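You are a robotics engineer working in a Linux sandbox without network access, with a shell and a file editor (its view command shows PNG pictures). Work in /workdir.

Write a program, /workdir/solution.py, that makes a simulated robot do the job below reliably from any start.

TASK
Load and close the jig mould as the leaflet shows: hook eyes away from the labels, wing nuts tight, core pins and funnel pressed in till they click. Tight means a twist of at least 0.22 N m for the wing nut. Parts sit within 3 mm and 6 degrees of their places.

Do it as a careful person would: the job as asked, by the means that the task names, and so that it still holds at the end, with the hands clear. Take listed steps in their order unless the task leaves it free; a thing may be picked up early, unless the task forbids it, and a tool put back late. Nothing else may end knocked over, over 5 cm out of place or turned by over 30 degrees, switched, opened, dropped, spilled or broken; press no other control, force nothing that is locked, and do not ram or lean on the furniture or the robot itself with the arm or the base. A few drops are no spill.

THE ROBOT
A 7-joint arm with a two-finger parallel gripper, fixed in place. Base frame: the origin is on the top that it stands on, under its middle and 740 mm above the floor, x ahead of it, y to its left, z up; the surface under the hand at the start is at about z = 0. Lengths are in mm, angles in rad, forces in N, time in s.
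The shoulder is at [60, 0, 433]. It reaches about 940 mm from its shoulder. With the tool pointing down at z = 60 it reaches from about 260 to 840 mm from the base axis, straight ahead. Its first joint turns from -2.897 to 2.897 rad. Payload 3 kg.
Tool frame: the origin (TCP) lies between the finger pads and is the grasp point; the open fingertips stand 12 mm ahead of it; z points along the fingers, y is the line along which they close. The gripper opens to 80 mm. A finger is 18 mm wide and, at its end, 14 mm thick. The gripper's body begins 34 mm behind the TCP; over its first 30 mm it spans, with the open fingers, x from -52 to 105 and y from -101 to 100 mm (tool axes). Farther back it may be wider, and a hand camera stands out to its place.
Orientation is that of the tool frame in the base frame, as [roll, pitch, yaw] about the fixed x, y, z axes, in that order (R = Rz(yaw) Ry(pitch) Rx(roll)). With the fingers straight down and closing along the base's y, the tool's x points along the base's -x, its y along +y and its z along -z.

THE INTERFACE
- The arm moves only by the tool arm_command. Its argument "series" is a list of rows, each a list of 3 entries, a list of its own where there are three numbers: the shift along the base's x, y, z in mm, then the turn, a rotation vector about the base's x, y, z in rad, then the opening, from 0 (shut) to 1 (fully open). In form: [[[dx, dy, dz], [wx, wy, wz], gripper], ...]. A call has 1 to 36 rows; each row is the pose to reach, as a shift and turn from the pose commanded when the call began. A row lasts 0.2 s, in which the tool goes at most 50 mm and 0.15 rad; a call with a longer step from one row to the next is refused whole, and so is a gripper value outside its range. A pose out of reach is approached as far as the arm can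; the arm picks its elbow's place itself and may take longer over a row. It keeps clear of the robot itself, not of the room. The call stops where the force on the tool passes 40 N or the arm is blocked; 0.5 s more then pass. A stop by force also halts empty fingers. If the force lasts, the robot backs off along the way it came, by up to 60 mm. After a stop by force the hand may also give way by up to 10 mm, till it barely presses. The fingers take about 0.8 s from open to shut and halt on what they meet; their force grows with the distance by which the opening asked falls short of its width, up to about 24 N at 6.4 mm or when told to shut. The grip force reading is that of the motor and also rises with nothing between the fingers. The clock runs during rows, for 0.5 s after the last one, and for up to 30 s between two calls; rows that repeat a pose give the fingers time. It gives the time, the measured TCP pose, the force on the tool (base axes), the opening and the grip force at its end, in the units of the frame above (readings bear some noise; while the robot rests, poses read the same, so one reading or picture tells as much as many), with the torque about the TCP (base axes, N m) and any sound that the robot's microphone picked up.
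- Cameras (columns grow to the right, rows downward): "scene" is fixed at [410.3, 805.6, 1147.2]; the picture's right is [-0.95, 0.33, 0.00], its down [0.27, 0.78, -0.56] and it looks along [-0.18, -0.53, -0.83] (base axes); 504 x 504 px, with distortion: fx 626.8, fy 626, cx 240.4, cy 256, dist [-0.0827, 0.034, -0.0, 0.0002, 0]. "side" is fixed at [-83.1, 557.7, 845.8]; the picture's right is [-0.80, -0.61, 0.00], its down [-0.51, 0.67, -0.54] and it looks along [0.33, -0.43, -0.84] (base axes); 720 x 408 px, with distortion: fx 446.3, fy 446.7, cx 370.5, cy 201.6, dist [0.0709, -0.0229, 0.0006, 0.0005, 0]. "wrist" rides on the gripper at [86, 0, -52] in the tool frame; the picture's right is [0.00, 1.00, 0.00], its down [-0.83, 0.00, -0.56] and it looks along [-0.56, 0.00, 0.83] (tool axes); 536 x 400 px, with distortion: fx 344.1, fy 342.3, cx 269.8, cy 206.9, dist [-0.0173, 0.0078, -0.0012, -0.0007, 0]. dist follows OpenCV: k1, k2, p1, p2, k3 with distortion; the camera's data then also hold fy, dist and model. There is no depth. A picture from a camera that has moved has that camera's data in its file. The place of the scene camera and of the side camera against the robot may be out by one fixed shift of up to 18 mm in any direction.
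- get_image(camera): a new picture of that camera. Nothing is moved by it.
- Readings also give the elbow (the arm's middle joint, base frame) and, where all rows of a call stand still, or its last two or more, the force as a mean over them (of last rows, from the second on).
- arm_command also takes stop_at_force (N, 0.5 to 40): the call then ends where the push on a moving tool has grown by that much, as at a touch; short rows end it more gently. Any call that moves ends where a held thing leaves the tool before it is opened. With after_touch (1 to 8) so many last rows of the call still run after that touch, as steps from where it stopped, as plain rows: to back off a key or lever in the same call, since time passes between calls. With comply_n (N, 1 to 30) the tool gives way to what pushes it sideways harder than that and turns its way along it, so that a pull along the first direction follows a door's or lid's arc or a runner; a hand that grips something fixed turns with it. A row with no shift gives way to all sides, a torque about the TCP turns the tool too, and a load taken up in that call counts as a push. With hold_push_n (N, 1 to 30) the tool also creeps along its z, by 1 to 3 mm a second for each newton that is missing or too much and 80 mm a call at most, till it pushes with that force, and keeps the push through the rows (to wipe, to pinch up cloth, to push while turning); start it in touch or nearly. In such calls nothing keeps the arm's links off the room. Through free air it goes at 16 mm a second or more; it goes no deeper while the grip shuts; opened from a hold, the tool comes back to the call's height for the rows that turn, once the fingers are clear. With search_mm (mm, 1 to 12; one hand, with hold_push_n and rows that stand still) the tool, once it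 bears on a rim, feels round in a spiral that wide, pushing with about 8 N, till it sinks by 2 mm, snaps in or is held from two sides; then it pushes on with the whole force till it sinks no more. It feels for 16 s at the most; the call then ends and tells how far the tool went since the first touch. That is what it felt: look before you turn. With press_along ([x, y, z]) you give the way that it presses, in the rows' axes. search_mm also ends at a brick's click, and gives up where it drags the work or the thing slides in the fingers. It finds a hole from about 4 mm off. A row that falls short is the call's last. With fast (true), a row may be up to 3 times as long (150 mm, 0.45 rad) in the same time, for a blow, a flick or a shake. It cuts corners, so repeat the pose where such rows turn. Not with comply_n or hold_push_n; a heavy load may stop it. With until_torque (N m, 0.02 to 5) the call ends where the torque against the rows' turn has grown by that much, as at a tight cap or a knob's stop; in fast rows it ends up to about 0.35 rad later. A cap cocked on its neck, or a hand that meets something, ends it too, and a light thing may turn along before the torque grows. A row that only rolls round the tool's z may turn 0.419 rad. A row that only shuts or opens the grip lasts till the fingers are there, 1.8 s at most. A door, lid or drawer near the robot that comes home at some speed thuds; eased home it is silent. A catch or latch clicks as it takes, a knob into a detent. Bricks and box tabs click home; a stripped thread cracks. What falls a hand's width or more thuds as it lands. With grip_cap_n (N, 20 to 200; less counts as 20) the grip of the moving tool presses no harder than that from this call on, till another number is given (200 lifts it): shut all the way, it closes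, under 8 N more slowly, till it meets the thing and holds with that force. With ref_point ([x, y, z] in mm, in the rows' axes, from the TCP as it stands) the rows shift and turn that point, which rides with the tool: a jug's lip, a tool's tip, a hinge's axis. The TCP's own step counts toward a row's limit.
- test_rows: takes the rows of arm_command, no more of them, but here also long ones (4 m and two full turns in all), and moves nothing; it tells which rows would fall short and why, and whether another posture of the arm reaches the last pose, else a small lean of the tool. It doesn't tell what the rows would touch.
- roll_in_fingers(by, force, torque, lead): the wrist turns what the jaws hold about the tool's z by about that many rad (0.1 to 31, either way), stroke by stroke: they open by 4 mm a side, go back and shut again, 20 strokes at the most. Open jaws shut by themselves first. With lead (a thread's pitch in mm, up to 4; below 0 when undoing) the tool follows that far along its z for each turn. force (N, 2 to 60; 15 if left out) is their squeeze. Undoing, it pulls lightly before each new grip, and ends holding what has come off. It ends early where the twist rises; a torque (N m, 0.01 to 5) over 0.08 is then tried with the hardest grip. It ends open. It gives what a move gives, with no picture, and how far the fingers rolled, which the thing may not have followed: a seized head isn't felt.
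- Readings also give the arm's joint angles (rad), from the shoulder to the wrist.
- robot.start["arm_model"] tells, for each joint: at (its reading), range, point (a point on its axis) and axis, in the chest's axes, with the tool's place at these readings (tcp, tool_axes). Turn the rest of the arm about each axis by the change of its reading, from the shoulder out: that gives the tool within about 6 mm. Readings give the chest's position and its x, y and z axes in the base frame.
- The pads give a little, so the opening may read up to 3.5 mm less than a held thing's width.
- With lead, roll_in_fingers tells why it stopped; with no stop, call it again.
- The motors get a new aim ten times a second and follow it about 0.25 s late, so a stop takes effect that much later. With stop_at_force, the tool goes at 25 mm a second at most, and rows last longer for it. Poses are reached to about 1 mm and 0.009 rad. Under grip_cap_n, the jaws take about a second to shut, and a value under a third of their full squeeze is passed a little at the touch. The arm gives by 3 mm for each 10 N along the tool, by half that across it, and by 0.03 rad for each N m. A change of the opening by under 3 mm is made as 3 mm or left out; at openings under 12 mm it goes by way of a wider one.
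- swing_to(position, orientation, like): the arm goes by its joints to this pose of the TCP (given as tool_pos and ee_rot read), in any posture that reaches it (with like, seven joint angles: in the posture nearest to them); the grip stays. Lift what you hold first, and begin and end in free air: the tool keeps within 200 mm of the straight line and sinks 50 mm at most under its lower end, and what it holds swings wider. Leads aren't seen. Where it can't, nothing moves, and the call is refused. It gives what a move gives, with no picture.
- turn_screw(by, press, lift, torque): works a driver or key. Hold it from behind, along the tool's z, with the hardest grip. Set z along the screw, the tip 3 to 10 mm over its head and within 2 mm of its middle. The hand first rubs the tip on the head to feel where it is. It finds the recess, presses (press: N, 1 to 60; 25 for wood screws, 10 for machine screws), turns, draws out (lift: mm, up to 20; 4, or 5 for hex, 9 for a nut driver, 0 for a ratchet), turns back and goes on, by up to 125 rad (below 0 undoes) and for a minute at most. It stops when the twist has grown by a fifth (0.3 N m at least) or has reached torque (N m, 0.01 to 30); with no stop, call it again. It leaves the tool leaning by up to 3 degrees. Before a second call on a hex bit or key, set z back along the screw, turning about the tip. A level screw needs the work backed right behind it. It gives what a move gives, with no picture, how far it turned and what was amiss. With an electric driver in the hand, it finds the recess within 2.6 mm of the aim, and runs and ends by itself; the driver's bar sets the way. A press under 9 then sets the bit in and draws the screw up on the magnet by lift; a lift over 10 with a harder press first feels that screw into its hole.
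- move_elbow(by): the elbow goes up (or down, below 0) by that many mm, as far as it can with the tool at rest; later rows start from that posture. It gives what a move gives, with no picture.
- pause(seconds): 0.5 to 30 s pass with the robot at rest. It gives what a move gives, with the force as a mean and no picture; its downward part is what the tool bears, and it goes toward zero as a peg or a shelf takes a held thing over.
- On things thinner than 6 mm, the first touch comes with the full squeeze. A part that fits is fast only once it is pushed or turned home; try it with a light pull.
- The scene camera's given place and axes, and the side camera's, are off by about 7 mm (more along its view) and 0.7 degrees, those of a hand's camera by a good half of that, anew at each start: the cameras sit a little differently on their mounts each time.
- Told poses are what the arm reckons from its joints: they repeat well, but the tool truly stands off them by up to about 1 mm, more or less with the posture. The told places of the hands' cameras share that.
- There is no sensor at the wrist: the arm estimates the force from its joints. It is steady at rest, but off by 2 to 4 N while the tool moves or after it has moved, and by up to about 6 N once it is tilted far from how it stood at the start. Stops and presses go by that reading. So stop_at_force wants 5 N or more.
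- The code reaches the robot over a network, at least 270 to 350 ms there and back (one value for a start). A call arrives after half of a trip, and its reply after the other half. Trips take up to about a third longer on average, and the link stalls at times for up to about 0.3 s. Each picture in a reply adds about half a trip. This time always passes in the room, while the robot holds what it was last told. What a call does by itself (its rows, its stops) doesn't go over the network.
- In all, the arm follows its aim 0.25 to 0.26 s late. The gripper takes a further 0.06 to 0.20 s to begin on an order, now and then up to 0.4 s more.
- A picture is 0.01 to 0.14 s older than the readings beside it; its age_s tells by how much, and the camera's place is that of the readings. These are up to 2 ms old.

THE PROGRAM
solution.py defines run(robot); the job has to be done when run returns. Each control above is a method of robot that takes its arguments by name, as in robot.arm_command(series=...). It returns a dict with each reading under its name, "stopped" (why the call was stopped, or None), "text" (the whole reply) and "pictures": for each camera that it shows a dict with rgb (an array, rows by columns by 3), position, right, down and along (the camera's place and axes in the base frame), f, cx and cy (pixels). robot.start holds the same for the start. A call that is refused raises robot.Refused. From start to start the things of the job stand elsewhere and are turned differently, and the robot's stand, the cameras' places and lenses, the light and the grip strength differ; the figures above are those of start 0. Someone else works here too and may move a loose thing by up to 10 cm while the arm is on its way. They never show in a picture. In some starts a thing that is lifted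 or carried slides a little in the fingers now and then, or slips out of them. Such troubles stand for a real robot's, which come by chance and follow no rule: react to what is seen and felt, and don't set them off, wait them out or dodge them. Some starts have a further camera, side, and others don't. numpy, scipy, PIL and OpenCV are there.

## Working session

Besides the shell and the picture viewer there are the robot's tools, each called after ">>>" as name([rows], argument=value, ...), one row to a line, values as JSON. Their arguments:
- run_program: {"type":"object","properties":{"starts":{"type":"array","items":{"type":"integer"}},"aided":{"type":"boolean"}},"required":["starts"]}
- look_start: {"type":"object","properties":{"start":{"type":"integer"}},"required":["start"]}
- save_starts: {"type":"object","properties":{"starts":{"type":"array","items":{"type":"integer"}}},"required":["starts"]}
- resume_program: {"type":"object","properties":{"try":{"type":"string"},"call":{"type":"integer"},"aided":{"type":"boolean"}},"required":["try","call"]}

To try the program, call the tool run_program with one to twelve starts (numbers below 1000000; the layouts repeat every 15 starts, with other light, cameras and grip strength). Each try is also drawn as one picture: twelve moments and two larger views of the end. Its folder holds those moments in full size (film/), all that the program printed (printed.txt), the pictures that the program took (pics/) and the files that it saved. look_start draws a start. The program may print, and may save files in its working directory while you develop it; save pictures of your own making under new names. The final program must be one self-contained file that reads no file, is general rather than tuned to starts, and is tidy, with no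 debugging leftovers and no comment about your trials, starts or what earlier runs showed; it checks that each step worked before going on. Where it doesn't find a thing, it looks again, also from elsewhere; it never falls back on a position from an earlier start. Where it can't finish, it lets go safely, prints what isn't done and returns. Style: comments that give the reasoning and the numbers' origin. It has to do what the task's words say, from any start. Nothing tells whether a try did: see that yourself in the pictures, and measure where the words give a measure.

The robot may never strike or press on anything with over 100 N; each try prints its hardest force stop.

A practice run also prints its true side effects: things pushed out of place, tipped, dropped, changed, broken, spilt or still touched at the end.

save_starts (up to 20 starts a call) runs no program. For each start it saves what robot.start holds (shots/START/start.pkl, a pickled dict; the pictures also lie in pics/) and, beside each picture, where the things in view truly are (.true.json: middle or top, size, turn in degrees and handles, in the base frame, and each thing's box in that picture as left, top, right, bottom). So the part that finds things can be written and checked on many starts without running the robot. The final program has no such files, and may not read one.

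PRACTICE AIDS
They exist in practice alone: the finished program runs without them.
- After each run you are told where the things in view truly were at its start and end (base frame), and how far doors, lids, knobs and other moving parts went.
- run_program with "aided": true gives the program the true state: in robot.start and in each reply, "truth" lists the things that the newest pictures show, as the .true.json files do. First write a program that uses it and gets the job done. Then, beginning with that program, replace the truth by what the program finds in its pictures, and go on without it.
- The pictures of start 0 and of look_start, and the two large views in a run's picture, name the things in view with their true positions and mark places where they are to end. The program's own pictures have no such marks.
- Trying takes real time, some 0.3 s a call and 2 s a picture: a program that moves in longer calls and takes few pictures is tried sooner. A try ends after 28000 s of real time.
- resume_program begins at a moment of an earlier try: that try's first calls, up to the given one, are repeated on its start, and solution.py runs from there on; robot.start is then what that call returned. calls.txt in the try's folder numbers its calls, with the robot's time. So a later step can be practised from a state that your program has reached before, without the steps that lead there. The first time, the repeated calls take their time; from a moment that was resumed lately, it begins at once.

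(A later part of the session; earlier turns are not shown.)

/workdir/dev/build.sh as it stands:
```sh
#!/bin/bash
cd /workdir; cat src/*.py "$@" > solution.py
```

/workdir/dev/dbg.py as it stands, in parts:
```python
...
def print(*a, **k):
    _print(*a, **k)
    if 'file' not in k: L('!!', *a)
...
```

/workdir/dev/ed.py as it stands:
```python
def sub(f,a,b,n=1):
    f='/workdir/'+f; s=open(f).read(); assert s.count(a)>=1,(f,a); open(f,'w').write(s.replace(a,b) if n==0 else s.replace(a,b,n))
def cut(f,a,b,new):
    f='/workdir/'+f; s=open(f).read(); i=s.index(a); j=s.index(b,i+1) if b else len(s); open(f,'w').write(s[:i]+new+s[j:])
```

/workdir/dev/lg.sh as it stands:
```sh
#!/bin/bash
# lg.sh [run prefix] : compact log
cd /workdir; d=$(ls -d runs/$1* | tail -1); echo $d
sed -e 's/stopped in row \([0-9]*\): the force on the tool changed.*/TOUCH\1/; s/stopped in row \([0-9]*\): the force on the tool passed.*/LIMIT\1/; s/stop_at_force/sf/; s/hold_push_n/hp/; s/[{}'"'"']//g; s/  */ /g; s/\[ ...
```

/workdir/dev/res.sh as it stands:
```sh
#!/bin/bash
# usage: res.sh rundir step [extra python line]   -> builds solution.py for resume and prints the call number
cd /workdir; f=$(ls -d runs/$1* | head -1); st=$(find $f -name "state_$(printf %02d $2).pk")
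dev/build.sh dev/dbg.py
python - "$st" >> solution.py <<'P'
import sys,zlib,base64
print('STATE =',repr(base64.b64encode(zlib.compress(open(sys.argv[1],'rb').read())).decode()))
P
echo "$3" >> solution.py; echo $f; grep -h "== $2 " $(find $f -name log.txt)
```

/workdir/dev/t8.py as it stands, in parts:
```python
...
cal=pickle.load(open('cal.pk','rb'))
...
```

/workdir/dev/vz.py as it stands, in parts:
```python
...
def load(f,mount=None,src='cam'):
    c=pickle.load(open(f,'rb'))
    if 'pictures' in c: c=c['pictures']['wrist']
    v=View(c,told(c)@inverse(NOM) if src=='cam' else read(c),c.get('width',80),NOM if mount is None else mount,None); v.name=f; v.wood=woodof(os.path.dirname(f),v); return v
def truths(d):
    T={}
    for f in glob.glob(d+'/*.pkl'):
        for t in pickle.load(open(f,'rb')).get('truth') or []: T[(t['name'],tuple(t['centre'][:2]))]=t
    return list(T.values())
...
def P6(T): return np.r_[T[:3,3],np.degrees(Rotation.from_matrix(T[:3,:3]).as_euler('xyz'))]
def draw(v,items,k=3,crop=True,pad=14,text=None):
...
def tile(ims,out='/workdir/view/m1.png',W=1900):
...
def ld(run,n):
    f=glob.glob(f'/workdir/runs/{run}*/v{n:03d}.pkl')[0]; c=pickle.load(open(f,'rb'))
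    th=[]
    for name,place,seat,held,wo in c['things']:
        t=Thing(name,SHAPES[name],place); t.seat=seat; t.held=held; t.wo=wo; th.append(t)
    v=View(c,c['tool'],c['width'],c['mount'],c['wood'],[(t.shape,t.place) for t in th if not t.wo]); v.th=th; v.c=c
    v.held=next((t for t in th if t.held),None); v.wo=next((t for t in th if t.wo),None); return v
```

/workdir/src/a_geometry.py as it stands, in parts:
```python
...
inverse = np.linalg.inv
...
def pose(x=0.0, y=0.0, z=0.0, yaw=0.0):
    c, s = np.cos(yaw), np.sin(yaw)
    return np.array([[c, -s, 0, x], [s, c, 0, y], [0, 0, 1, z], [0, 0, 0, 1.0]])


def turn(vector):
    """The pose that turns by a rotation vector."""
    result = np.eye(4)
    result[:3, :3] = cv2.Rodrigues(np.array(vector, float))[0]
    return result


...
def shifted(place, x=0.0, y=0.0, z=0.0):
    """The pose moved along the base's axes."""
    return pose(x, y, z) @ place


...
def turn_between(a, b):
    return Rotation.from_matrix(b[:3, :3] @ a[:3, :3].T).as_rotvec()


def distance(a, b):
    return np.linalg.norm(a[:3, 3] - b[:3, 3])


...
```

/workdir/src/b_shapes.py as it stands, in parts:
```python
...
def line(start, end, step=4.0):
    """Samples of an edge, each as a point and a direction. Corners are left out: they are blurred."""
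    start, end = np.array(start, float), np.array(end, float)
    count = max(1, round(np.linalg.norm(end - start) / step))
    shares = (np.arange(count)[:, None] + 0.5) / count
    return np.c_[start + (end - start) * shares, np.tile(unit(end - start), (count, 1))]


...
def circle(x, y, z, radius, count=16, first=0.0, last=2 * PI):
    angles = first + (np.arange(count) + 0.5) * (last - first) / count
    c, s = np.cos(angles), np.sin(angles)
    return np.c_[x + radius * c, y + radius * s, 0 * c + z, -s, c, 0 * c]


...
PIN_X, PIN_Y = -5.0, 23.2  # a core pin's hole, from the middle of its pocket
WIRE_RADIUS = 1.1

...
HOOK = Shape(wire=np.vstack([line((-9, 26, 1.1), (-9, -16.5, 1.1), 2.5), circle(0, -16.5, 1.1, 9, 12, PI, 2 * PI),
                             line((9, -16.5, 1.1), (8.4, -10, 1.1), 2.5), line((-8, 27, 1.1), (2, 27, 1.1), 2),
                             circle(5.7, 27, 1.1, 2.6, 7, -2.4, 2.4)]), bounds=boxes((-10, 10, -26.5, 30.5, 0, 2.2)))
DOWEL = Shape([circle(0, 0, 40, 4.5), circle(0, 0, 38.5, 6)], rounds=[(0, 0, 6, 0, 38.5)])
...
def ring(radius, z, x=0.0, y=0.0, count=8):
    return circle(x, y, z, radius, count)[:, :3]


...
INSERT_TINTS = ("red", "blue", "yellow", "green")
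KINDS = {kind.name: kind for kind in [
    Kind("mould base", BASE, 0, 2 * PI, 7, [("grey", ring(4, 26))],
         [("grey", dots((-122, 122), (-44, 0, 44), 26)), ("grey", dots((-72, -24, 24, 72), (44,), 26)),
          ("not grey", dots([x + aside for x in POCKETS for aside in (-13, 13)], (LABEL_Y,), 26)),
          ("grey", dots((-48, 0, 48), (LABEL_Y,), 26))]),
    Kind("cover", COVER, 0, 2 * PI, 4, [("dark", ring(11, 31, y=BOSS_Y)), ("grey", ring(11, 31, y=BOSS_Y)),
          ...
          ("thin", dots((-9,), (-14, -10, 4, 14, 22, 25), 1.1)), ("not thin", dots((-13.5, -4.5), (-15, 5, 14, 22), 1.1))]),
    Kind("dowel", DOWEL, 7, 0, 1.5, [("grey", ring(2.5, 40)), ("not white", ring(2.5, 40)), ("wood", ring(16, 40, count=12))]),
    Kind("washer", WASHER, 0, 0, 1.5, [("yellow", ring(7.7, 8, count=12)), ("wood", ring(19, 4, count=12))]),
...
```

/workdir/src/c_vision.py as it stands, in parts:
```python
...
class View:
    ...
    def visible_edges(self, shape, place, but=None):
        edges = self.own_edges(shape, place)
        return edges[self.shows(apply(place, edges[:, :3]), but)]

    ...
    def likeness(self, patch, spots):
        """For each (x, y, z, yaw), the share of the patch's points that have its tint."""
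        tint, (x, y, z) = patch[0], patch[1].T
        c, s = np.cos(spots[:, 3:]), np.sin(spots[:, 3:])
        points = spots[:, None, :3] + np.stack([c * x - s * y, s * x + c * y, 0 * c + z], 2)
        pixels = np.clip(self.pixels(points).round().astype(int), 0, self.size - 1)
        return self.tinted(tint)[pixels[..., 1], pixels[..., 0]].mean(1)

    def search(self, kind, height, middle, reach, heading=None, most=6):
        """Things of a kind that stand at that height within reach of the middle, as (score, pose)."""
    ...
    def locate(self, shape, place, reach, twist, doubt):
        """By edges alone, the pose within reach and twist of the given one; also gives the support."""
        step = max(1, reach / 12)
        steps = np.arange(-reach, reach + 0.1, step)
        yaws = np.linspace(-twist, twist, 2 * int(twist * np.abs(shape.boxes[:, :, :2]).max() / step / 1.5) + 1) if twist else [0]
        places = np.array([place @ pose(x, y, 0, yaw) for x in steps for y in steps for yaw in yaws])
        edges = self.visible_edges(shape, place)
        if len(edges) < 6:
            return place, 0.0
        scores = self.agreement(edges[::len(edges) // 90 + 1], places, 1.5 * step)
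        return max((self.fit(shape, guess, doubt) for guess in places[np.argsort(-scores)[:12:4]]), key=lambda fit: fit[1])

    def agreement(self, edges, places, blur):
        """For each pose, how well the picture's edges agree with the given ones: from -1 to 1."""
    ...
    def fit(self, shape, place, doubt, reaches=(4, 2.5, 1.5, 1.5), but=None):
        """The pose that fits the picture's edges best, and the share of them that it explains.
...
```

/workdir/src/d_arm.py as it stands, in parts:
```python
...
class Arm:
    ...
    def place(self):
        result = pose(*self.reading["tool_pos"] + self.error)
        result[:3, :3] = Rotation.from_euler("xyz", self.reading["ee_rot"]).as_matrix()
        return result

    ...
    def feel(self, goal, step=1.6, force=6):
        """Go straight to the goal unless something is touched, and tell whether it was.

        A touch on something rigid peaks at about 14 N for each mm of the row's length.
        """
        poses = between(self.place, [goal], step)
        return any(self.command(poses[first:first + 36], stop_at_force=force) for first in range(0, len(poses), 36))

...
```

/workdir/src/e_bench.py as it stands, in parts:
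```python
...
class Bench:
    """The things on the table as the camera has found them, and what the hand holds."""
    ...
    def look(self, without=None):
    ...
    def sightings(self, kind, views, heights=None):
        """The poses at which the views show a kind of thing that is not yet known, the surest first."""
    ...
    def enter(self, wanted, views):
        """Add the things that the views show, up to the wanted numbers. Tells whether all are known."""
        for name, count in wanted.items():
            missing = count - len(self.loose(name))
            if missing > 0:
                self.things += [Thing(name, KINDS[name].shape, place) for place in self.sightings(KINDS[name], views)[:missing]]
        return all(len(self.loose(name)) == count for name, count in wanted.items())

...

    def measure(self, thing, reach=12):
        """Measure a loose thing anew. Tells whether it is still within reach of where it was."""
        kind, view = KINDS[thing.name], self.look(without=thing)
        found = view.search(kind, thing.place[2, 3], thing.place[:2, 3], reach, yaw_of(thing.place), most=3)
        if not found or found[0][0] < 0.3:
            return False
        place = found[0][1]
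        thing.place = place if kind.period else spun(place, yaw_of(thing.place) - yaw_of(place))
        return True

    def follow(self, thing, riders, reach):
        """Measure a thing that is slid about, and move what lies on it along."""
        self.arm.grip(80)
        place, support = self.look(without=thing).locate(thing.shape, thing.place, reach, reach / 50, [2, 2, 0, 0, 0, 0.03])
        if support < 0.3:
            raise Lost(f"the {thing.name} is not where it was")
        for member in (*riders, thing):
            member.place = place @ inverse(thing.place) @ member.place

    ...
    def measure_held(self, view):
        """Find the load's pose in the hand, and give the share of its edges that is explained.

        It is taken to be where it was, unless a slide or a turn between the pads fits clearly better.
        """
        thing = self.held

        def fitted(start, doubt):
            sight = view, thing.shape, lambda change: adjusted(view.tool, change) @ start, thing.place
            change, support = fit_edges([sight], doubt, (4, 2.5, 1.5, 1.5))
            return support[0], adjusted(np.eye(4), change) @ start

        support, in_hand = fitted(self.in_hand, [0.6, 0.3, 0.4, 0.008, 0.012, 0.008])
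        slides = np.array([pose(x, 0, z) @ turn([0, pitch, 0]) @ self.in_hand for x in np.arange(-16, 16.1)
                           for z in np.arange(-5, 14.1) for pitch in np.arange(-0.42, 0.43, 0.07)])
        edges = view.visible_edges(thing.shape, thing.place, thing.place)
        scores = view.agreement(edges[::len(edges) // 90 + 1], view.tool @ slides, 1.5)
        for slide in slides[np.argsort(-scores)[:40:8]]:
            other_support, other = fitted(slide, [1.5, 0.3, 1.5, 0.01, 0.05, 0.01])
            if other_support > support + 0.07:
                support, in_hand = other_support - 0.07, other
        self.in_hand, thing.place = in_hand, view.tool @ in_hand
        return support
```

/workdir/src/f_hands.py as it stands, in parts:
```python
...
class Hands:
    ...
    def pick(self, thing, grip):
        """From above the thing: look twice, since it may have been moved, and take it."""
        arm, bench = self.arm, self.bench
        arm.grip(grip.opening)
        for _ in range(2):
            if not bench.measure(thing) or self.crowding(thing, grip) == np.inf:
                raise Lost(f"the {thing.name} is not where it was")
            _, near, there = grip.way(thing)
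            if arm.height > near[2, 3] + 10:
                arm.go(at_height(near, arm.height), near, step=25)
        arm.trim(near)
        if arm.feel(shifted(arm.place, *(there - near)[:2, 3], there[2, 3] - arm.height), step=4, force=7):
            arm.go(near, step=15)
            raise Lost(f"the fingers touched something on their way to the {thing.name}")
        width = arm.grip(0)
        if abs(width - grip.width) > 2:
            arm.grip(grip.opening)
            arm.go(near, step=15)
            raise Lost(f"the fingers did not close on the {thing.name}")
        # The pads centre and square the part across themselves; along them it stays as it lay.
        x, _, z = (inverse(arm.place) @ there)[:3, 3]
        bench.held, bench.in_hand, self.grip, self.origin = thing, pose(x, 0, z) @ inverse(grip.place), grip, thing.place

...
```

```bash
cd /workdir/dev; python - <<'E'
from ed import *
sub('src/b_shapes.py','WIRE_RADIUS = 1.1','WIRE_RADIUS = 1.0')
sub('src/b_shapes.py','line((-8, 27, 1.1), (2, 27, 1.1), 2),','line((-8, 27, 1.1), (2, 27, 1.1), 1.2),')
sub('src/b_shapes.py','circle(5.7, 27, 1.1, 2.6, 7, -2.4, 2.4)','circle(5.9, 27, 1.1, 2.9, 10, -2.4, 2.4)')
cut('src/e_bench.py','        support, in_hand = fitted(self.in_hand','        self.in_hand, thing.place = in_hand','''        def oddness(in_hand):
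            """A part seen end on looks alike when it is turned and when it is shifted; the lesser move is believed."""
            return 0.01 * distance(in_hand, self.in_hand) + 0.6 * np.linalg.norm(turn_between(in_hand, self.in_hand))

        support, in_hand = fitted(self.in_hand, [0.6, 0.3, 0.4, 0.008, 0.012, 0.008])
        slides = np.array([pose(x, 0, z) @ turn([0, pitch, 0]) @ self.in_hand for x in np.arange(-16, 16.1)
                           for z in np.arange(-5, 14.1) for pitch in np.arange(-0.42, 0.43, 0.07)])
        edges = view.visible_edges(thing.shape, thing.place, thing.place)
        scores = view.agreement(edges[::len(edges) // 90 + 1], view.tool @ slides, 1.5).reshape(-1, 13)
        level = slides.reshape(-1, 13, 4, 4)[np.argsort(-scores[:, 6])[:9:3], 6]
        merit = support - oddness(in_hand) + 0.06
        for slide in (*level, *slides[np.argsort(-scores.ravel())[:40:8]]):
            other_support, other = fitted(slide, [1.5, 0.3, 1.5, 0.01, 0.04, 0.01])
            if other_support - oddness(other) > merit:
                merit, support, in_hand = other_support - oddness(other), other_support, other
''')
E
./build.sh; cat > t13.py <<'E'
from vz import *
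class B: pass
for run in sys.argv[1:]:
  first=None
  for f in sorted(glob.glob(f'/workdir/runs/{run}*/v*.pkl')):
    n=int(f[-7:-4]); v=ld(run,n); t=v.held
    if not t: first=None; continue
    if first is None: first=cur=v.c['in_hand']
    b=B(); b.held=t; b.in_hand=cur; t.place[:]=v.tool@cur
    s=Bench.measure_held(b,v); cur=b.in_hand
    print(run[-2:],n,t.name,round(s,2),P6(b.in_hand@inverse(first)))
E
python t13.py 038; ./res.sh 038 5 'TESTS=False'
```

```text
38 26 yellow insert 0.88 [ 0.14 -0.06 -0.09 -0.08  0.15  0.45]
38 27 yellow insert 0.84 [ 0.03 -0.05 -0.02 -0.06  0.17  0.4 ]
38 28 yellow insert 0.79 [-0.44 -0.05 -0.38 -0.01  4.11  0.  ]
38 34 green insert 0.89 [-0.16 -0.05 -0.3  -0.02 -0.08  0.05]
38 35 green insert 0.81 [-0.1  -0.02 -0.3   0.06 -0.3   0.02]
38 36 green insert 0.85 [ 0.26 -0.02 -0.31  0.01 -0.69  0.08]
38 40 hook 0.83 [ 0.15 -0.03 -0.05  0.   -0.01 -0.  ]
38 41 hook 0.8 [ 0.12 -0.2  -0.05  0.03  0.01 -0.01]
38 42 hook 0.82 [ 0.2  -0.2  -0.02  0.03 -0.04 -0.02]
38 43 hook 0.86 [ 0.23 -0.16 -0.07  0.03  0.03 -0.01]
runs/038_start15
[201] == 5 hook 1 t 332.9 cpu 8 wall 109
```

```bash
cd /workdir; head -3 runs/038_start15/calls.txt; tail -2 runs/038_start15/calls.txt; grep -n "332.9" runs/038_start15/calls.txt
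```

```text
1 1.1 s arm_command
2 1.4 s test_rows
3 4.2 s arm_command
229 373.0 s arm_command
230 373.3 s get_image
200:200 332.9 s arm_command
```

>>> resume_program(try="runs/038_start15", call=201, aided=true)

```text
start 15: the program ran to its end; ended at 1053 s after 447 calls; force stops 0; side effects: none; picture: runs/039_start15/film.png
truly, at the start (base frame, mm): mould base middle [245.0, 65.0, 32.0], turned -90.0 degrees; cavity insert middle [176.0, 350.0, 9.0], turned -70.0 degrees; heavy jig hook middle [206.0, -156.0, 19.0], turned -107.0 degrees; cavity insert middle [388.0, 281.0, 9.0], turned -69.0 degrees; heavy jig hook middle [192.0, -202.0, 19.0], turned -107.0 degrees; cavity insert middle [433.0, 347.0, 9.0], turned -102.0 degrees; heavy jig hook middle [178.0, -248.0, 19.0], turned -107.0 degrees; cavity insert middle [162.0, 242.0, 9.0], turned -67.0 degrees; heavy jig hook middle [165.0, -294.0, 19.0], turned -107.0 degrees; dowel pin middle [358.0, -174.0, 27.0], turned -85.0 degrees; dowel pin middle [361.0, -222.0, 27.0], turned -85.0 degrees; mould cover middle [421.0, 62.0, 16.0], turned -87.0 degrees; thick washer middle [190.0, 421.0, 4.0], turned -96.0 degrees; thick washer middle [256.0, 437.0, 4.0], turned -118.0 degrees; wing nut middle [314.0, 334.0, 11.0], turned -49.0 degrees; wing nut middle [335.0, 413.0, 11.0], turned -106.0 degrees
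truly, at the end (base frame, mm): mould base middle [245.0, 67.0, 32.0], turned -90.0 degrees; cavity insert middle [245.0, 139.0, 27.0], turned -90.0 degrees; heavy jig hook middle [242.0, -4.0, 35.0], turned -90.0 degrees; cavity insert middle [245.0, 91.0, 27.0], turned -90.0 degrees; heavy jig hook middle [243.0, 139.0, 35.0], turned -90.0 degrees; cavity insert middle [245.0, 43.0, 27.0], turned -90.0 degrees; heavy jig hook middle [242.0, 91.0, 35.0], turned -90.0 degrees; cavity insert middle [245.0, -5.0, 27.0], turned -90.0 degrees; heavy jig hook middle [243.0, 42.0, 35.0], turned -90.0 degrees; dowel pin middle [358.0, -174.0, 27.0], turned -85.0 degrees; dowel pin middle [361.0, -222.0, 27.0], turned -85.0 degrees; mould cover middle [421.0, 62.0, 16.0], turned -87.0 degrees; thick washer middle [190.0, 421.0, 4.0], turned -96.0 degrees; thick washer middle [256.0, 437.0, 4.0], turned -118.0 degrees; wing nut middle [314.0, 334.0, 11.0], turned -49.0 degrees; wing nut middle [335.0, 413.0, 11.0], turned -106.0 degrees
the fingers touched something on their way to the hook; looking round again
the dowel is not where it was; looking round again
the dowel is not where it was; looking round again
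the dowel is not where it was; looking round again
the dowel is not where it was; looking round again
the dowel is not where it was; looking round again
the dowel is not where it was; looking round again
the dowel is not where it was; looking round again
the dowel is not where it was; looking round again
Stopped: the dowel could not be put in. Not done: dowel 1, dowel 2, the cover, washer 1, washer 2, wing nut 1, running wing nut 1 down, wing nut 2, tightening the wing nuts, core pin 1, core pin 2, core pin 3, core pin 4, the funnel, clearing the hand.
```

```bash
cd /workdir; dev/lg.sh | grep -v -e ' mould 0' -e 'measure .* True' -e 'cmd hp: 9' | tail -150
```

```text
runs/039_start15
[201] == 5 hook 1 t 333.3 cpu 0 wall 97
[210] cmd sf: 7 z 32.5 F [0.9, 0.6, 3.3] T 0.02 w 16.4 TOUCH10
[211] !! the fingers touched something on their way to the hook; looking round again
[235] survey 5 views; mount [1.9 1.1 1.6 0. 0.1 0.1] strangers 140 cpu 23
[235] mould base 245,68,-90; cover 420,62,-87; funnel 367,-292,0; core pin 305,-225,-0; core pin 302,-177,0; core pin 314,-321,-0; core pin 310,-273,0
[243] cmd sf: 7 z 28.3 F [2.2, 0.1, 1.7] T -0.02 w 15.9 
[244] picked hook [-9. 6.5 10.2 180. 0. 90.] w 0.5 q [-1.77 0.74 0.4 2.66 -2.25 0.35 -2.05]
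[250] v47 held 0.76 [0.1 -0.1 -0.3 -0. 0.1 0.] err [-0.3 0.4 0.2] -0.4
[253] v48 held 0.78 [-0.2 -0.1 -0.4 0.1 0.2 -0.1] err [-0.8 1.1 -0.] 0.2
[255] v49 held 0.78 [-0.2 -0.1 -0.4 0.3 0.2 -0.1] err [-0.8 0.9 -0.1] 0.2
[257] v50 held 0.8 [-0.2 -0.1 -0.4 0.4 0.2 -0.1] err [-0.7 1. -0.1] 0.3
[258] cmd sf: 6 z 48.3 F [0.7, -0.5, 2.9] T -0.09 w 0.5 TOUCH6
[258] let go at 4.5
[263] v51 inspect [-0.1 0.6 0.1 -0.4 0.1 0.9] err [-0.5 0.9 0.4] 0.1
[263] == 6 hook 2 t 443.9 cpu 26 wall 180
[271] cmd sf: 7 z 29.3 F [-0.1, 0.9, 0.4] T -0.07 w 16.1 
[272] picked hook [-9. 6.5 10.2 180. 0. 90.] w 0.5 q [-1.66 0.7 0.24 2.57 -2.18 0.19 -2.15]
[277] swing [-0.827, 0.38, 0.293, 2.716, -1.061, 0.124, -2.498]
[280] v54 held 0.79 [-0.2 -0.1 0.7 -0. 0.1 0.] err [-0.2 0.9 0.3] 0.2
[283] v55 held 0.81 [-0.2 -0.2 0.7 -0. 0.2 0.] err [0.1 1.1 0.5] 0.2
[285] v56 held 0.69 [-0.2 -0.2 0.6 -0. 0.3 0.1] err [-0.2 0.7 0.5] 0.1
[287] v57 held 0.81 [-0.2 -0.3 0.6 -0. 0.3 0.2] err [-0.6 0.8 0.7] 0.0
[289] cmd sf: 6 z 48.6 F [1.1, -0.8, 2.2] T -0.18 w 0.5 TOUCH6
[289] let go at 3.6
[294] v58 inspect [0.9 -0.9 -0.1 -0.1 0.1 1.] err [0.2 1.1 -0.1] 0.0
[294] == 7 hook 3 t 488.2 cpu 29 wall 218
[298] swing [-0.988, 0.391, 0.382, 2.71, -1.105, 0.159, -2.536]
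[305] cmd sf: 7 z 28.2 F [0.8, 0.0, 1.0] T -0.11 w 16.1 
[306] picked hook [-9. 6.5 10.2 180. 0. 90.] w 0.5 q [-1.54 0.7 0.08 2.47 -2.06 0.06 -2.28]
[311] swing [-0.62, 0.339, -0.164, 2.801, -1.667, -0.059, -2.108]
[312] swing [-0.347, 0.394, -0.387, 2.705, -1.984, -0.166, -1.719]
[313] swing [-0.387, 0.421, -0.265, 2.597, -2.445, -0.176, -1.178]
[316] v61 held 0.79 [-0.6 -0. -0.3 0.1 -0. -0.1] err [-0.1 0.7 0.7] 0.2
[319] v62 held 0.7 [-0.7 -0.1 -0.3 0.2 -0. -0.2] err [0.2 1.2 0.1] -0.2
[320] cmd sf: 6 z 48.5 F [-1.1, 0.7, 1.7] T -0.15 w 0.5 TOUCH5
[320] let go at 4.4
[325] v63 inspect [0.3 0.5 0. -0.4 -0. -0.] err [-1.2 1.4 0.] -0.1
[325] == 8 hook 4 t 532.4 cpu 31 wall 253
[326] slide rack [184.6 -224. -0. 0. 0. -106.5] [-0. -30.]
[330] v64 follow rack [186.9 -218.5 0. -0. 0. -106.5] 
[333] cmd sf: 6 z 30.6 F [-0.2, 0.8, 2.0] T -0.07 w 0.0 TOUCH7
[341] v65 follow rack [182.8 -263.1 -0. -0. 0. -106.6] 
[341] slid rack [-0. -30.] True
[344] swing [-0.703, 0.576, -0.473, 2.34, -2.379, -0.368, -1.15]
[352] cmd sf: 7 z 28.4 F [-0.2, -0.4, 2.2] T -0.11 w 15.9 
[353] picked hook [-9. 6.5 10.2 180. 0. 90.] w 0.5 q [-1.22 0.69 0.11 2.56 -2.57 0.13 -1.41]
[358] v68 held 0.78 [-0.6 -0.1 -0.1 0.1 0. -0.1] err [-0.5 0.2 0.3] -0.2
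[361] v69 held 0.87 [-0.6 -0.1 -0.2 0.1 0.1 -0.1] err [-0.5 0.4 -0.2] -0.2
[363] v70 held 0.83 [-0.6 -0.1 -0.2 0.1 0.1 -0.] err [-0.4 0.4 -0.3] -0.3
[364] cmd sf: 6 z 48.2 F [0.8, -1.5, 2.6] T -0.14 w 0.5 TOUCH5
[364] let go at 4.3
[369] v71 inspect [-0.2 -0. -0.2 0.1 -0. 0.9] err [-0.3 0. 0.1] -0.1
[369] == 9 putting the hooks rack back t 592.0 cpu 35 wall 299
[369] slide rack [182.8 -263.1 -0. -0. 0. -106.6] [1.83 39.1]
[374] v72 follow rack [182.8 -262.9 -0. -0. 0. -106.6] 
[377] cmd sf: 6 z 30.5 F [1.0, 2.3, -0.8] T 0.01 w 0.0 TOUCH7
[386] v73 follow rack [184.5 -224.5 -0. -0. 0. -106.8] 
[386] slid rack [1.83 39.1] True
[386] == 10 dowel 1 t 618.2 cpu 36 wall 314
[393] v75 measure dowel False err [0.2 1.2 -0.] 0.0
[393] !! the dowel is not where it was; looking round again
[416] survey 5 views; mount [1.9 1.1 1.6 0. 0.1 0.1] strangers 146 cpu 50
[416] mould base 245,68,-90; cover 420,63,-87; funnel 367,-292,0; core pin 306,-225,0; core pin 302,-177,0; core pin 314,-321,-0; core pin 310,-273,0;
[422] v82 measure dowel False err [0.6 1. -0.] 0.0
[422] !! the dowel is not where it was; looking round again
[427] swing [-0.906, 0.326, -0.054, 2.812, -1.648, -0.019, 1.398]
[449] survey 5 views; mount [1.9 1.1 1.6 0. 0.1 0.1] strangers 144 cpu 66
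[449] mould base 245,68,-90; cover 420,63,-87; funnel 367,-292,0; core pin 306,-225,-0; core pin 302,-178,-0; core pin 314,-321,-0; core pin 310,-273,
[455] v89 measure dowel False err [2. -0.1 -0.] 0.0
[455] !! the dowel is not where it was; looking round again
[460] swing [-1.592, 0.483, 0.674, 2.674, -1.326, 0.305, 1.045]
[461] swing [-1.148, 0.374, 0.286, 2.721, -1.023, 0.117, 0.846]
[482] survey 5 views; mount [1.9 1.1 1.6 0. 0.1 0.1] strangers 141 cpu 80
[482] mould base 245,68,-90; cover 420,63,-87; funnel 367,-292,0; core pin 306,-225,-0; core pin 302,-177,0; core pin 314,-321,-0; core pin 310,-273,-
[488] v96 measure dowel False err [0.5 1. -0.] 0.0
[488] !! the dowel is not where it was; looking round again
[493] swing [-1.337, 0.408, 0.449, 2.697, -1.192, 0.192, 0.967]
[494] swing [-0.946, 0.347, 0.126, 2.754, -0.815, 0.058, 0.689]
[516] survey 5 views; mount [1.9 1.1 1.6 0. 0.1 0.1] strangers 143 cpu 94
[516] mould base 245,68,-90; cover 420,63,-87; funnel 367,-292,0; core pin 306,-225,0; core pin 302,-177,-0; core pin 310,-273,0; core pin 314,-321,-0
[522] v103 measure dowel False err [2.2 -0.6 -0.] 0.0
[522] !! the dowel is not where it was; looking round again
[527] swing [-1.546, 0.468, 0.627, 2.679, -1.293, 0.272, 1.023]
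[528] swing [-1.019, 0.358, 0.176, 2.742, -0.89, 0.073, 0.745]
[549] survey 5 views; mount [1.9 1.1 1.6 0. 0.1 0.1] strangers 142 cpu 109
[549] mould base 245,68,-90; cover 420,63,-87; funnel 367,-292,0; core pin 302,-177,-0; core pin 305,-225,-0; core pin 310,-273,0; core pin 314,-321,-
[555] v110 measure dowel False err [0.4 1. -0.] 0.0
[555] !! the dowel is not where it was; looking round again
[560] swing [-1.578, 0.48, 0.66, 2.674, -1.302, 0.295, 1.03]
[561] swing [-1.042, 0.36, 0.197, 2.737, -0.901, 0.086, 0.756]
[582] survey 5 views; mount [1.9 1.1 1.6 0. 0.1 0.1] strangers 139 cpu 122
[582] mould base 245,68,-90; cover 420,63,-87; funnel 367,-292,0; core pin 306,-225,-0; core pin 314,-320,-0; core pin 302,-177,-0; core pin 310,-273,
[588] v117 measure dowel False err [0.4 1. -0.] 0.0
[588] !! the dowel is not where it was; looking round again
[593] swing [-1.564, 0.473, 0.648, 2.677, -1.311, 0.283, 1.035]
[594] swing [-1.134, 0.372, 0.271, 2.724, -1.005, 0.105, 0.831]
[615] survey 5 views; mount [1.9 1.1 1.6 0. 0.1 0.1] strangers 142 cpu 136
[615] mould base 245,68,-90; cover 420,63,-87; funnel 367,-292,0; core pin 306,-225,-0; core pin 314,-321,-0; core pin 302,-177,-0; core pin 310,-273,
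[621] v124 measure dowel False err [0.2 1.1 -0.] 0.0
[621] !! the dowel is not where it was; looking round again
[626] swing [-1.339, 0.41, 0.443, 2.695, -1.196, 0.182, 0.969]
[627] swing [-0.93, 0.351, 0.101, 2.758, -0.817, 0.037, 0.686]
[648] survey 5 views; mount [1.9 1.1 1.6 0. 0.1 0.1] strangers 145 cpu 149
[648] mould base 245,68,-90; cover 420,63,-87; funnel 367,-292,-0; core pin 305,-225,-0; core pin 302,-177,-0; core pin 309,-273,0; core pin 314,-321,
[648] !! Stopped: the dowel could not be put in. Not done: dowel 1, dowel 2, the cover, washer 1, washer 2, wing nut 1, running wing nut 1 down, wing 
```

```bash
cd /workdir; dev/build.sh; cd dev; python - <<'E'
from vz import *
v=ld('039',75); t=v.wo; k=KINDS['dowel']
print(P6(v.tool),v.opening,t.place[:3,3])
print([(round(s,2),p[:3,3]) for s,p in v.search(k,7,t.place[:2,3],12,0,3)])
for r in k.rings: print(r[0],v.likeness(r,np.array([[*t.place[:3,3],0]])))
print(v.fit(DOWEL,t.place,[3,3,0,0,0,0])[1])
tile([draw(v,[(t.shape,t.place)],k=2,crop=False)],W=1072)
E
```

```text
[ 360.93 -220.64   84.69 -179.93    0.13  135.04] 29.4 [ 361.24 -220.77    7.  ]
[(np.float64(0.29), array([ 364.05, -223.13,    7.  ])), (np.float64(0.18), array([ 364.64, -218.88,    7.  ])), (np.float64(0.14), array([ 358.03, -223.04,    7.  ]))]
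grey [0.98]
not white [0.18]
wood [0.8]
0.6965634822845459
```

View /workdir/view/m1.png

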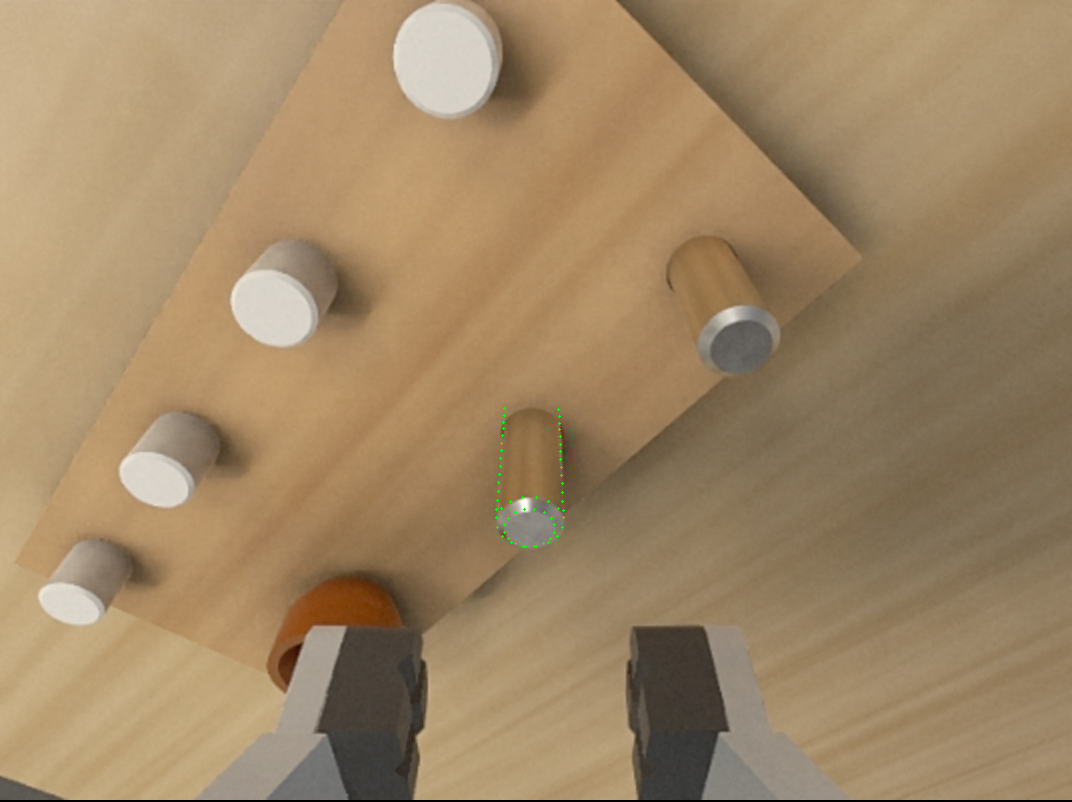

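```bash
cd /workdir/dev; cat t8.py | head -30; python - <<'E'
from ed import *
cut('src/e_bench.py','    def measure(self, thing','    def follow(self','''    def measure(self, thing, reach=12):
        """Measure a loose thing anew. Tells whether it is still within reach of where it was."""
        twist = 0.3 * bool(KINDS[thing.name].period)
        place, support = self.look(without=thing).locate(thing.shape, thing.place, reach, twist, [3, 3, 0, 0, 0, twist / 4])
        if support > 0.45:
            thing.place = place
        return support > 0.45

''')
sub('src/c_vision.py','''        scores = self.agreement(edges[::len(edges) // 90 + 1], places, 1.5 * step)
''','''        scores = self.agreement(edges[::len(edges) // 90 + 1], places, 1.5 * step)
        scores -= 0.002 * np.linalg.norm((places - place)[:, :2, 3], axis=1)  # where the edges leave it open, it has stayed
''')
sub('src/b_shapes.py','''("not white", ring(2.5, 40)), ''','')
sub('src/f_hands.py','''        if arm.feel(shifted(arm.place, *(there - near)[:2, 3], there[2, 3] - arm.height), step=4, force=7):
''','''        goal = shifted(arm.place, *(there - near)[:2, 3], there[2, 3] - arm.height)
        # The force reading swings in a quick move, so a stop counts only if it comes again in a slow one.
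        if arm.feel(goal, step=4, force=7) and arm.feel(goal) and distance(arm.place, goal) > 1.5:
''')
E
./build.sh; ls ../runs/029_start*/ | head -20; python - <<'E'
import pickle; d=pickle.load(open('/workdir/dev/cal.pk','rb')); print(list(d)[:20])
E
```

```text
from vz import *
cal=pickle.load(open('cal.pk','rb'))
names=sys.argv[1].split(',')
TN={'mould base':'mould base','cover':'mould cover','hook':'heavy jig hook','dowel':'dowel pin','washer':'thick washer','wing nut':'wing nut'}
for nm in names:
  k=KINDS[nm]; print(nm)
  for d in DIRS:
    if d not in cal: continue
    T=[t for t in truths(d) if t['name']==TN.get(nm,'cavity insert' if 'insert' in nm else '')]
    S_=[]; t0=time.time()
    for f in sorted(glob.glob(d+'/[tz]?.pkl')):
        v=load(f,cal[d])
        S_+=[(s,P,f[-6:-4]) for s,P in v.search(k,k.height,v.camera[:2,3],420)]
    S_.sort(key=lambda s:-s[0]); keep=[]
    for s in S_:
        if all(distance(s[1],q[1])>15 or abs(wrapped(yaw_of(s[1])-yaw_of(q[1])))>1 and k.period>4 for q in keep): keep.append(s)
    out=[]
    for s,P,f in keep[:{'hook':6,'core pin':6,'dowel':4,'washer':4,'wing nut':4}.get(nm,3)]:
        e=[(np.hypot(*(P[:2,3]-t['centre'][:2])),np.degrees(wrapped((yaw_of(P)-np.radians(t['yaw']))*2*PI/(k.period or 1e9))*k.period/2/PI)) for t in T]
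        e=min(e) if e else (99,0)
        out.append(f"{s:.2f}{f}"+(f"[{e[0]:.1f},{e[1]:.0f}]" if e[0]<12 else f"({P[0,3]:.0f},{P[1,3]:.0f},{np.degrees(yaw_of(P)):.0f})"))
    print(' ',d[-2:],f'{time.time()-t0:.0f}s',*out)
b0.pkl
b0.png
b1.pkl
b1.png
b2.pkl
b2.png
b3.pkl
b3.png
b4.pkl
b4.png
b5.pkl
b5.png
b6.pkl
b6.png
b7.pkl
b7.png
calls.txt
film
film.png
pics
['/workdir/runs/029_start15', '/workdir/runs/031_start16', '/workdir/runs/031_start17', '/workdir/runs/031_start18', '/workdir/runs/031_start20', '/workdir/runs/031_start24', '/workdir/runs/031_start28']
```

```bash
cd /workdir/dev; cat > t14.py <<'E'
from vz import *
cal=pickle.load(open('cal.pk','rb'))
for d in cal:
    V=[load(f,cal[d]) for f in sorted(glob.glob(d+'/[tz]?.pkl'))]
    b=Bench(None,None); W={'mould base':1,"cover": 1, **{tint + " insert": 1 for tint in INSERT_TINTS},"funnel": 1, "core pin": 4, "wing nut": 2, "washer": 2, "hook": 4}
    ok=b.enter(W,V); k=KINDS['dowel']; T=[t for t in truths(d) if t['name']=='dowel pin']
    P=b.sightings(k,V)
    print(d[-2:],len(V),ok,[round(min(np.hypot(*(p[:2,3]-t['centre'][:2])) for t in T),1) for p in P[:5]])
E
python t14.py; ./res.sh 039 10 'TESTS=False'
```

```text
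15 10 True [np.float64(1.7), np.float64(1.2)]
16 10 True [np.float64(0.8)]
17 10 True [np.float64(0.2), np.float64(1.6)]
18 10 True [np.float64(0.8), np.float64(0.9)]
20 10 True [np.float64(1.1), np.float64(0.5)]
24 10 True [np.float64(1.9), np.float64(2.1)]
28 10 True [np.float64(1.3), np.float64(2.0)]
runs/039_start15
[386] == 10 dowel 1 t 618.2 cpu 36 wall 314
```

>>> resume_program(try="runs/039_start15", call=386, aided=true)

```text
start 15: the program ran to its end; ended at 2068 s after 882 calls; force stops 1, the hardest at 40 N; side effects: none; picture: runs/040_start15/film.png
truly, at the start (base frame, mm): mould base middle [245.0, 65.0, 32.0], turned -90.0 degrees; cavity insert middle [176.0, 350.0, 9.0], turned -70.0 degrees; heavy jig hook middle [206.0, -156.0, 19.0], turned -107.0 degrees; cavity insert middle [388.0, 281.0, 9.0], turned -69.0 degrees; heavy jig hook middle [192.0, -202.0, 19.0], turned -107.0 degrees; cavity insert middle [433.0, 347.0, 9.0], turned -102.0 degrees; heavy jig hook middle [178.0, -248.0, 19.0], turned -107.0 degrees; cavity insert middle [162.0, 242.0, 9.0], turned -67.0 degrees; heavy jig hook middle [165.0, -294.0, 19.0], turned -107.0 degrees; dowel pin middle [358.0, -174.0, 27.0], turned -85.0 degrees; dowel pin middle [361.0, -222.0, 27.0], turned -85.0 degrees; mould cover middle [421.0, 62.0, 16.0], turned -87.0 degrees; thick washer middle [190.0, 421.0, 4.0], turned -96.0 degrees; thick washer middle [256.0, 437.0, 4.0], turned -118.0 degrees; wing nut middle [314.0, 334.0, 11.0], turned -49.0 degrees; wing nut middle [335.0, 413.0, 11.0], turned -106.0 degrees
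truly, at the end (base frame, mm): mould base middle [245.0, 66.0, 32.0], turned -90.0 degrees; cavity insert middle [245.0, 138.0, 27.0], turned -90.0 degrees; cavity insert middle [245.0, 90.0, 27.0], turned -90.0 degrees; cavity insert middle [245.0, 42.0, 27.0], turned -89.0 degrees; cavity insert middle [245.0, -6.0, 27.0], turned -90.0 degrees; dowel pin middle [269.0, -47.0, 34.0], turned 125.0 degrees; dowel pin middle [269.0, 179.0, 34.0], turned 146.0 degrees; mould cover middle [244.0, 67.0, 53.0], turned -90.0 degrees; thick washer middle [224.0, -47.0, 53.0], turned -31.0 degrees; thick washer middle [225.0, 180.0, 49.0], turned -9.0 degrees; wing nut middle [225.0, -47.0, 68.0], turned -55.0 degrees; wing nut middle [225.0, 179.0, 64.0], turned 156.0 degrees; core pin middle [267.0, 48.0, 51.0], turned -41.0 degrees; core pin middle [267.0, 144.0, 49.0], turned 141.0 degrees; core pin middle [267.0, 96.0, 50.0], turned 139.0 degrees; core pin middle [267.0, 0.0, 51.0], turned 119.0 degrees
The mould is loaded and closed.
```

```bash
cd /workdir; dev/lg.sh | grep -v -e swing -e 'cmd hp: 9' | head -120
```

```text
runs/040_start15
[386] == 10 dowel 1 t 618.5 cpu 0 wall 142
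[391] v74 measure dowel True err [0.5 1. 0.] 0.0
[393] v75 measure dowel True err [0.4 0.9 0.] 0.0
[395] cmd sf: 7 z 44.2 F [0.6, 0.5, 2.0] T -0.01 w 29.4 
[396] picked dowel [0. 0. 37. 180. 0. 135.] w 10.7 q [-0.64 0.62 -0.07 2.63 -0.4 -0.12 0.48]
[402] v76 held 0.86 [-1. 0. 0. -0.1 -0. -0.] err [-0.6 1.1 0.2] 0.0
[402] v76 mould 0.85 [245.42 67.77 0.89] -89.94
[405] v77 held 0.84 [-0.9 0. 0. -0.1 -0.1 0.] err [-0.7 0.3 0.] 0.0
[405] v77 mould 0.86 [245.35 67.66 0.42] -89.97
[407] v78 held 0.82 [-0.9 0. 0. -0.1 -0.2 0.] err [-0.1 0.6 -0.2] 0.0
[407] v78 mould 0.81 [245.08 67.58 0.37] -89.99
[409] v79 held 0.89 [-2.5 -0. 0.8 0.1 -2.9 0.] err [-2.7 1. -0.1] 0.0
[409] v79 mould 0.82 [244.95 67.49 0.64] -90.05
[411] cmd sf: 6 z 63.5 F [0.5, 0.1, 1.1] T 0.06 w 10.7 TOUCH6
[412] cmd hp: 14, search_mm: 3 z 53.1 F [0.1, 0.0, 1.6] T -0.2 w 10.9 stopped in row 5: it sank and bears again, or is held from t
[413] cmd hp: 20 z 51.9 F [0.5, -1.4, 17.5] T -0.14 w 10.9 
[413] let go at -0.6
[420] cmd sf: 6 z 66.4 F [-0.1, -0.3, 2.5] T -0.14 w 0.0 TOUCH12
[421] cmd hp: 30 z 66.4 F [0.0, -2.4, 29.0] T -0.18 w 0.0 
[423] pushed -0.2 False
[423] == 11 dowel 2 t 684.8 cpu 3 wall 211
[429] v80 measure dowel True err [-0.5 1.1 -0.] 0.0
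[431] v81 measure dowel True err [-0.1 1. -0.] 0.0
[432] cmd sf: 7 z 44.1 F [0.1, 0.5, 1.1] T -0.18 w 29.9 
[433] picked dowel [0. 0. 37. 180. 0. 157.5] w 10.7 q [-0.47 0.62 -0.17 2.69 -0.54 -0.19 0.32]
[439] v82 held 0.86 [0.2 -0.1 0.2 -0. 0.1 -0.] err [-0.1 0. -0.] 0.0
[439] v82 mould 0.85 [244.93 67.27 0.41] -90.25
[442] v83 held 0.81 [-1.2 -0.1 1.1 0.1 -0.9 0.] err [-2.3 0.3 -0.2] 0.0
[442] v83 mould 0.86 [245.14 67.21 0.26] -90.33
[444] v84 held 0.83 [-1.2 -0.1 1. 0.1 -1.1 0.] err [-2. 0.8 -0.2] 0.0
[444] v84 mould 0.83 [245.01 67.4 0.29] -90.39
[446] v85 held 0.81 [-1.1 -0.2 1. 0.1 -1.1 0.] err [-1.9 0.7 -0.5] 0.0
[446] v85 mould 0.83 [245.02 67.25 0.15] -90.33
[448] cmd sf: 6 z 63.4 F [-1.0, 0.3, 1.0] T 0.03 w 10.7 TOUCH6
[449] cmd hp: 14, search_mm: 3 z 50.0 F [-0.6, 0.0, 3.0] T -0.1 w 10.9 stopped in row 5: it sank and bears again, or is held from t
[450] cmd hp: 20 z 50.0 F [-0.4, -0.9, 20.7] T -0.1 w 10.9 
[450] let go at -2.1
[457] cmd sf: 6 z 66.3 F [-1.6, -0.7, 0.5] T -0.21 w 0.0 TOUCH12
[458] cmd hp: 30 z 66.2 F [-0.9, -3.3, 31.6] T -0.1 w 0.0 
[460] pushed 0.1 False
[460] == 12 the cover t 757.2 cpu 6 wall 292
[469] v86 measure cover True err [-0.1 0.2 -0.2] 0.3
[471] v87 measure cover True err [-0.6 0.5 -0.2] 0.2
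[472] cmd sf: 7 z 26.4 F [0.6, -0.7, 1.2] T -0.06 w 55.6 
[473] picked cover [0. -10. 25. 180. 0. 90.] w 32.0 q [0.28 0.75 -0.31 2.42 -1.53 -0.21 -1.62]
[478] v88 held 0.72 [-0.1 0. -0. -0.1 0.6 0.2] err [1. 1. 0.8] 0.3
[478] v88 mould 0.88 [244.95 67.66 0.88] -90.15
[481] v89 held 0.69 [-0.1 0. 0.1 -0.1 0.6 0.2] err [0.5 0.9 0.9] -0.2
[481] v89 mould 0.78 [244.92 67.85 0.46] -90.14
[482] cmd sf: 7 z 62.5 F [-0.9, 0.3, -4.9] T -0.07 w 32.0 TOUCH21
[483] cmd hp: 8, comply_n: 2 z 61.3 F [-0.5, 0.7, -2.9] T -0.15 w 32.0 
[483] let go at -0.5
[490] cmd sf: 6 z 80.2 F [-0.3, 0.4, 0.9] T -0.11 w 8.1 LIMIT13
[491] cmd hp: 20 z 80.0 F [-0.1, -0.8, 21.0] T -0.1 w 8.1 
[493] pushed 0.3 False
[496] v90 mould 0.24 [244.92 67.85 0.46] -90.14
[496] v90 inspect [-0.5 -0.5 -0.1 0.2 0. -0.] err [0.9 -0.1 0.5] -0.1
[496] == 13 washer 1 t 815.9 cpu 12 wall 389
[501] v91 measure washer True err [-0.4 0.3 0.] 0.0
[503] v92 measure washer True err [-0.3 0.1 0.] 0.0
[505] cmd sf: 7 z 14.0 F [0.3, 0.9, 2.0] T -0.04 w 40.0 
[506] picked washer [0. 0. 14.5 -180. 0. -112.5] w 20.5 q [0.69 0.85 0.29 2.19 -1.06 0.25 0.75]
[511] v93 held 0.52 [-0.2 -0.1 -0.3 0. 0.8 -0.] err [-0.3 0.5 -0.] 0.0
[511] v93 mould 0.69 [244.57 68.36 0.94] -90.38
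[514] v94 held 0.5 [-0.5 -0.1 -0.2 0. 1.4 -0.] err [-0.6 0.7 0.1] 0.0
[514] v94 mould 0.6 [244.9 68.04 1.18] -90.22
[516] v95 held 0.77 [3.4 -0.1 -2.2 -0. 0.7 0.] err [3.8 0.6 1.6] 0.0
[516] v95 mould 0.62 [245.16 68.19 0.98] -90.19
[518] v96 held 0.79 [3.4 -0.1 -2.2 -0.1 0.7 0.] err [3.5 0.6 2.] 0.0
[518] v96 mould 0.65 [244.62 68.37 1.06] -90.21
[520] cmd sf: 6 z 78.1 F [0.0, 0.2, 0.7] T -0.04 w 20.5 TOUCH3
[521] cmd hp: 14, search_mm: 3 z 60.4 F [0.5, -1.9, 9.6] T 0.11 w 20.3 stopped in row 5: it sank and bears again, or is held from t
[521] let go at 0.8
[527] v97 mould 0.64 [244.58 68.34 1.01] -90.31
[527] v97 inspect [-0.9 -0.5 -0.1 0. 0.1 0.] err [0.2 1.4 1.2] 0.0
[527] == 14 washer 2 t 860.5 cpu 14 wall 430
[532] v98 measure washer True err [-1. 0.4 0.] 0.0
[534] v99 measure washer True err [-0.4 0.6 0.] 0.0
[536] cmd sf: 7 z 14.8 F [0.8, -0.4, 1.9] T -0.04 w 40.3 
[537] picked washer [0. 0. 14.5 -180. 0. -112.5] w 19.5 q [0.76 0.82 0.3 2.27 -1.26 0.22 1.04]
[543] v100 held 0.86 [0.9 0. 0.2 0. -0.1 0.] err [0.5 0.7 -0.3] 0.0
[543] v100 mould 0.68 [244.44 68.18 0.63] -89.99
[546] v101 held 0.88 [1. 0. 0.2 0.1 -0.3 0.] err [0.4 -0.1 -0.1] 0.0
[546] v101 mould 0.61 [244.8 68.16 0.68] -90.19
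[548] v102 held 0.86 [1. 0. 0.1 0.1 -0.3 0.] err [0.1 0.5 -0.2] 0.0
[548] v102 mould 0.62 [244.53 68.46 0.73] -90.17
[550] v103 held 0.88 [1. 0. 0.1 0.1 -0.3 0.] err [0.4 0.3 -0.3] 0.0
[550] v103 mould 0.61 [244.76 68.23 0.56] -90.21
[551] cmd sf: 6 z 60.9 F [-0.8, 0.9, 1.8] T -0.01 w 19.5 TOUCH15
[551] let go at -0.5
[556] v104 mould 0.57 [244.61 68.42 0.58] -90.14
[556] v104 inspect [-0.7 -0. -0.1 -0.1 0. -0.] err [-0.7 1.5 0.8] 0.0
[556] == 15 wing nut 1 t 904.5 cpu 18 wall 463
[561] v105 measure wing nut True err [-0.6 0.4 -0.5] 179.7
[563] v106 measure wing nut True err [-0.6 1.9 -0.5] 179.6
[565] cmd sf: 7 z 14.4 F [-0.3, -0.1, 1.0] T -0.07 w 34.3 
[566] picked wing nut [0. 0. 14.5 180. 0. 180.] w 14.8 q [0.67 0.83 0.19 2.17 -0.76 0.2 0.27]
[571] v107 held 0.65 [6.4 -0.1 -3.9 0. -0.4 0.2] err [5.2 0.7 3.6] 179.7
[571] v107 mould 0.64 [244.47 68.36 0.72] -90.24
[574] v108 held 0.66 [6.5 -0.1 -3.9 0.2 -0.5 0.2] err [4.5 0.4 4.1] 179.6
[574] v108 mould 0.68 [245.03 68.16 1.23] -90.13
[576] v109 held 0.65 [6.4 -0. -3.9 0.1 -0.6 0.4] err [5. 0.6 3.8] 179.9
[576] v109 mould 0.66 [244.86 68.28 1.02] -90.17
[578] v110 held 0.56 [6.2 -0.1 -3.9 -0.1 -0.6 0.6] err [4.9 0.4 3.5] 179.7
[578] v110 mould 0.66 [244.84 68.22 0.82] -90.16
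[580] cmd sf: 6 z 77.9 F [0.7, -1.1, 1.2] T -0.09 w 14.8 TOUCH3
[581] cmd hp: 14, search_mm: 3 z 77.1 F [-0.9, 0.1, 0.2] T -0.06 w 14.0 stopped in row 5: it sank and bears again, or is held from t
[582] cmd hp: 10 z 77.1 F [-0.2, -0.5, 10.0] T -0.04 w 14.0 
[584] range [-3. 2.2]
[586] cmd sf: 7 z 76.8 F [0.9, 5.4, 0.4] T -0.11 w 14.0 TOUCH3
[587] == 16 running wing nut 1 down t 954.3 cpu 21 wall 546
[593] v111 mould 0.7 [244.42 68.68 0.85] -90.03
[595] cmd sf: 7 z 71.4 F [0.4, 0.0, 2.1] T -0.1 w 50.2 
[597] range [-3. 3.]
[598] v112 mould 0.55 [244.6 68.52 0.81] -90.02
[598] v112 nut gap 6.89 err [-0.4 0.5 0.4] 0.8
[602] cmd until_torque: 0.45 z 70.7 F [-1.3, -0.8, 0.0] T -0.02 w 15.1 
[607] cmd until_torque: 0.45 z 70.5 F [2.8, -1.7, 1.4] T -0.08 w 38.0 
[612] cmd until_torque: 0.45 z 70.0 F [-0.4, 0.1, -1.2] T -0.03 w 14.0 
```

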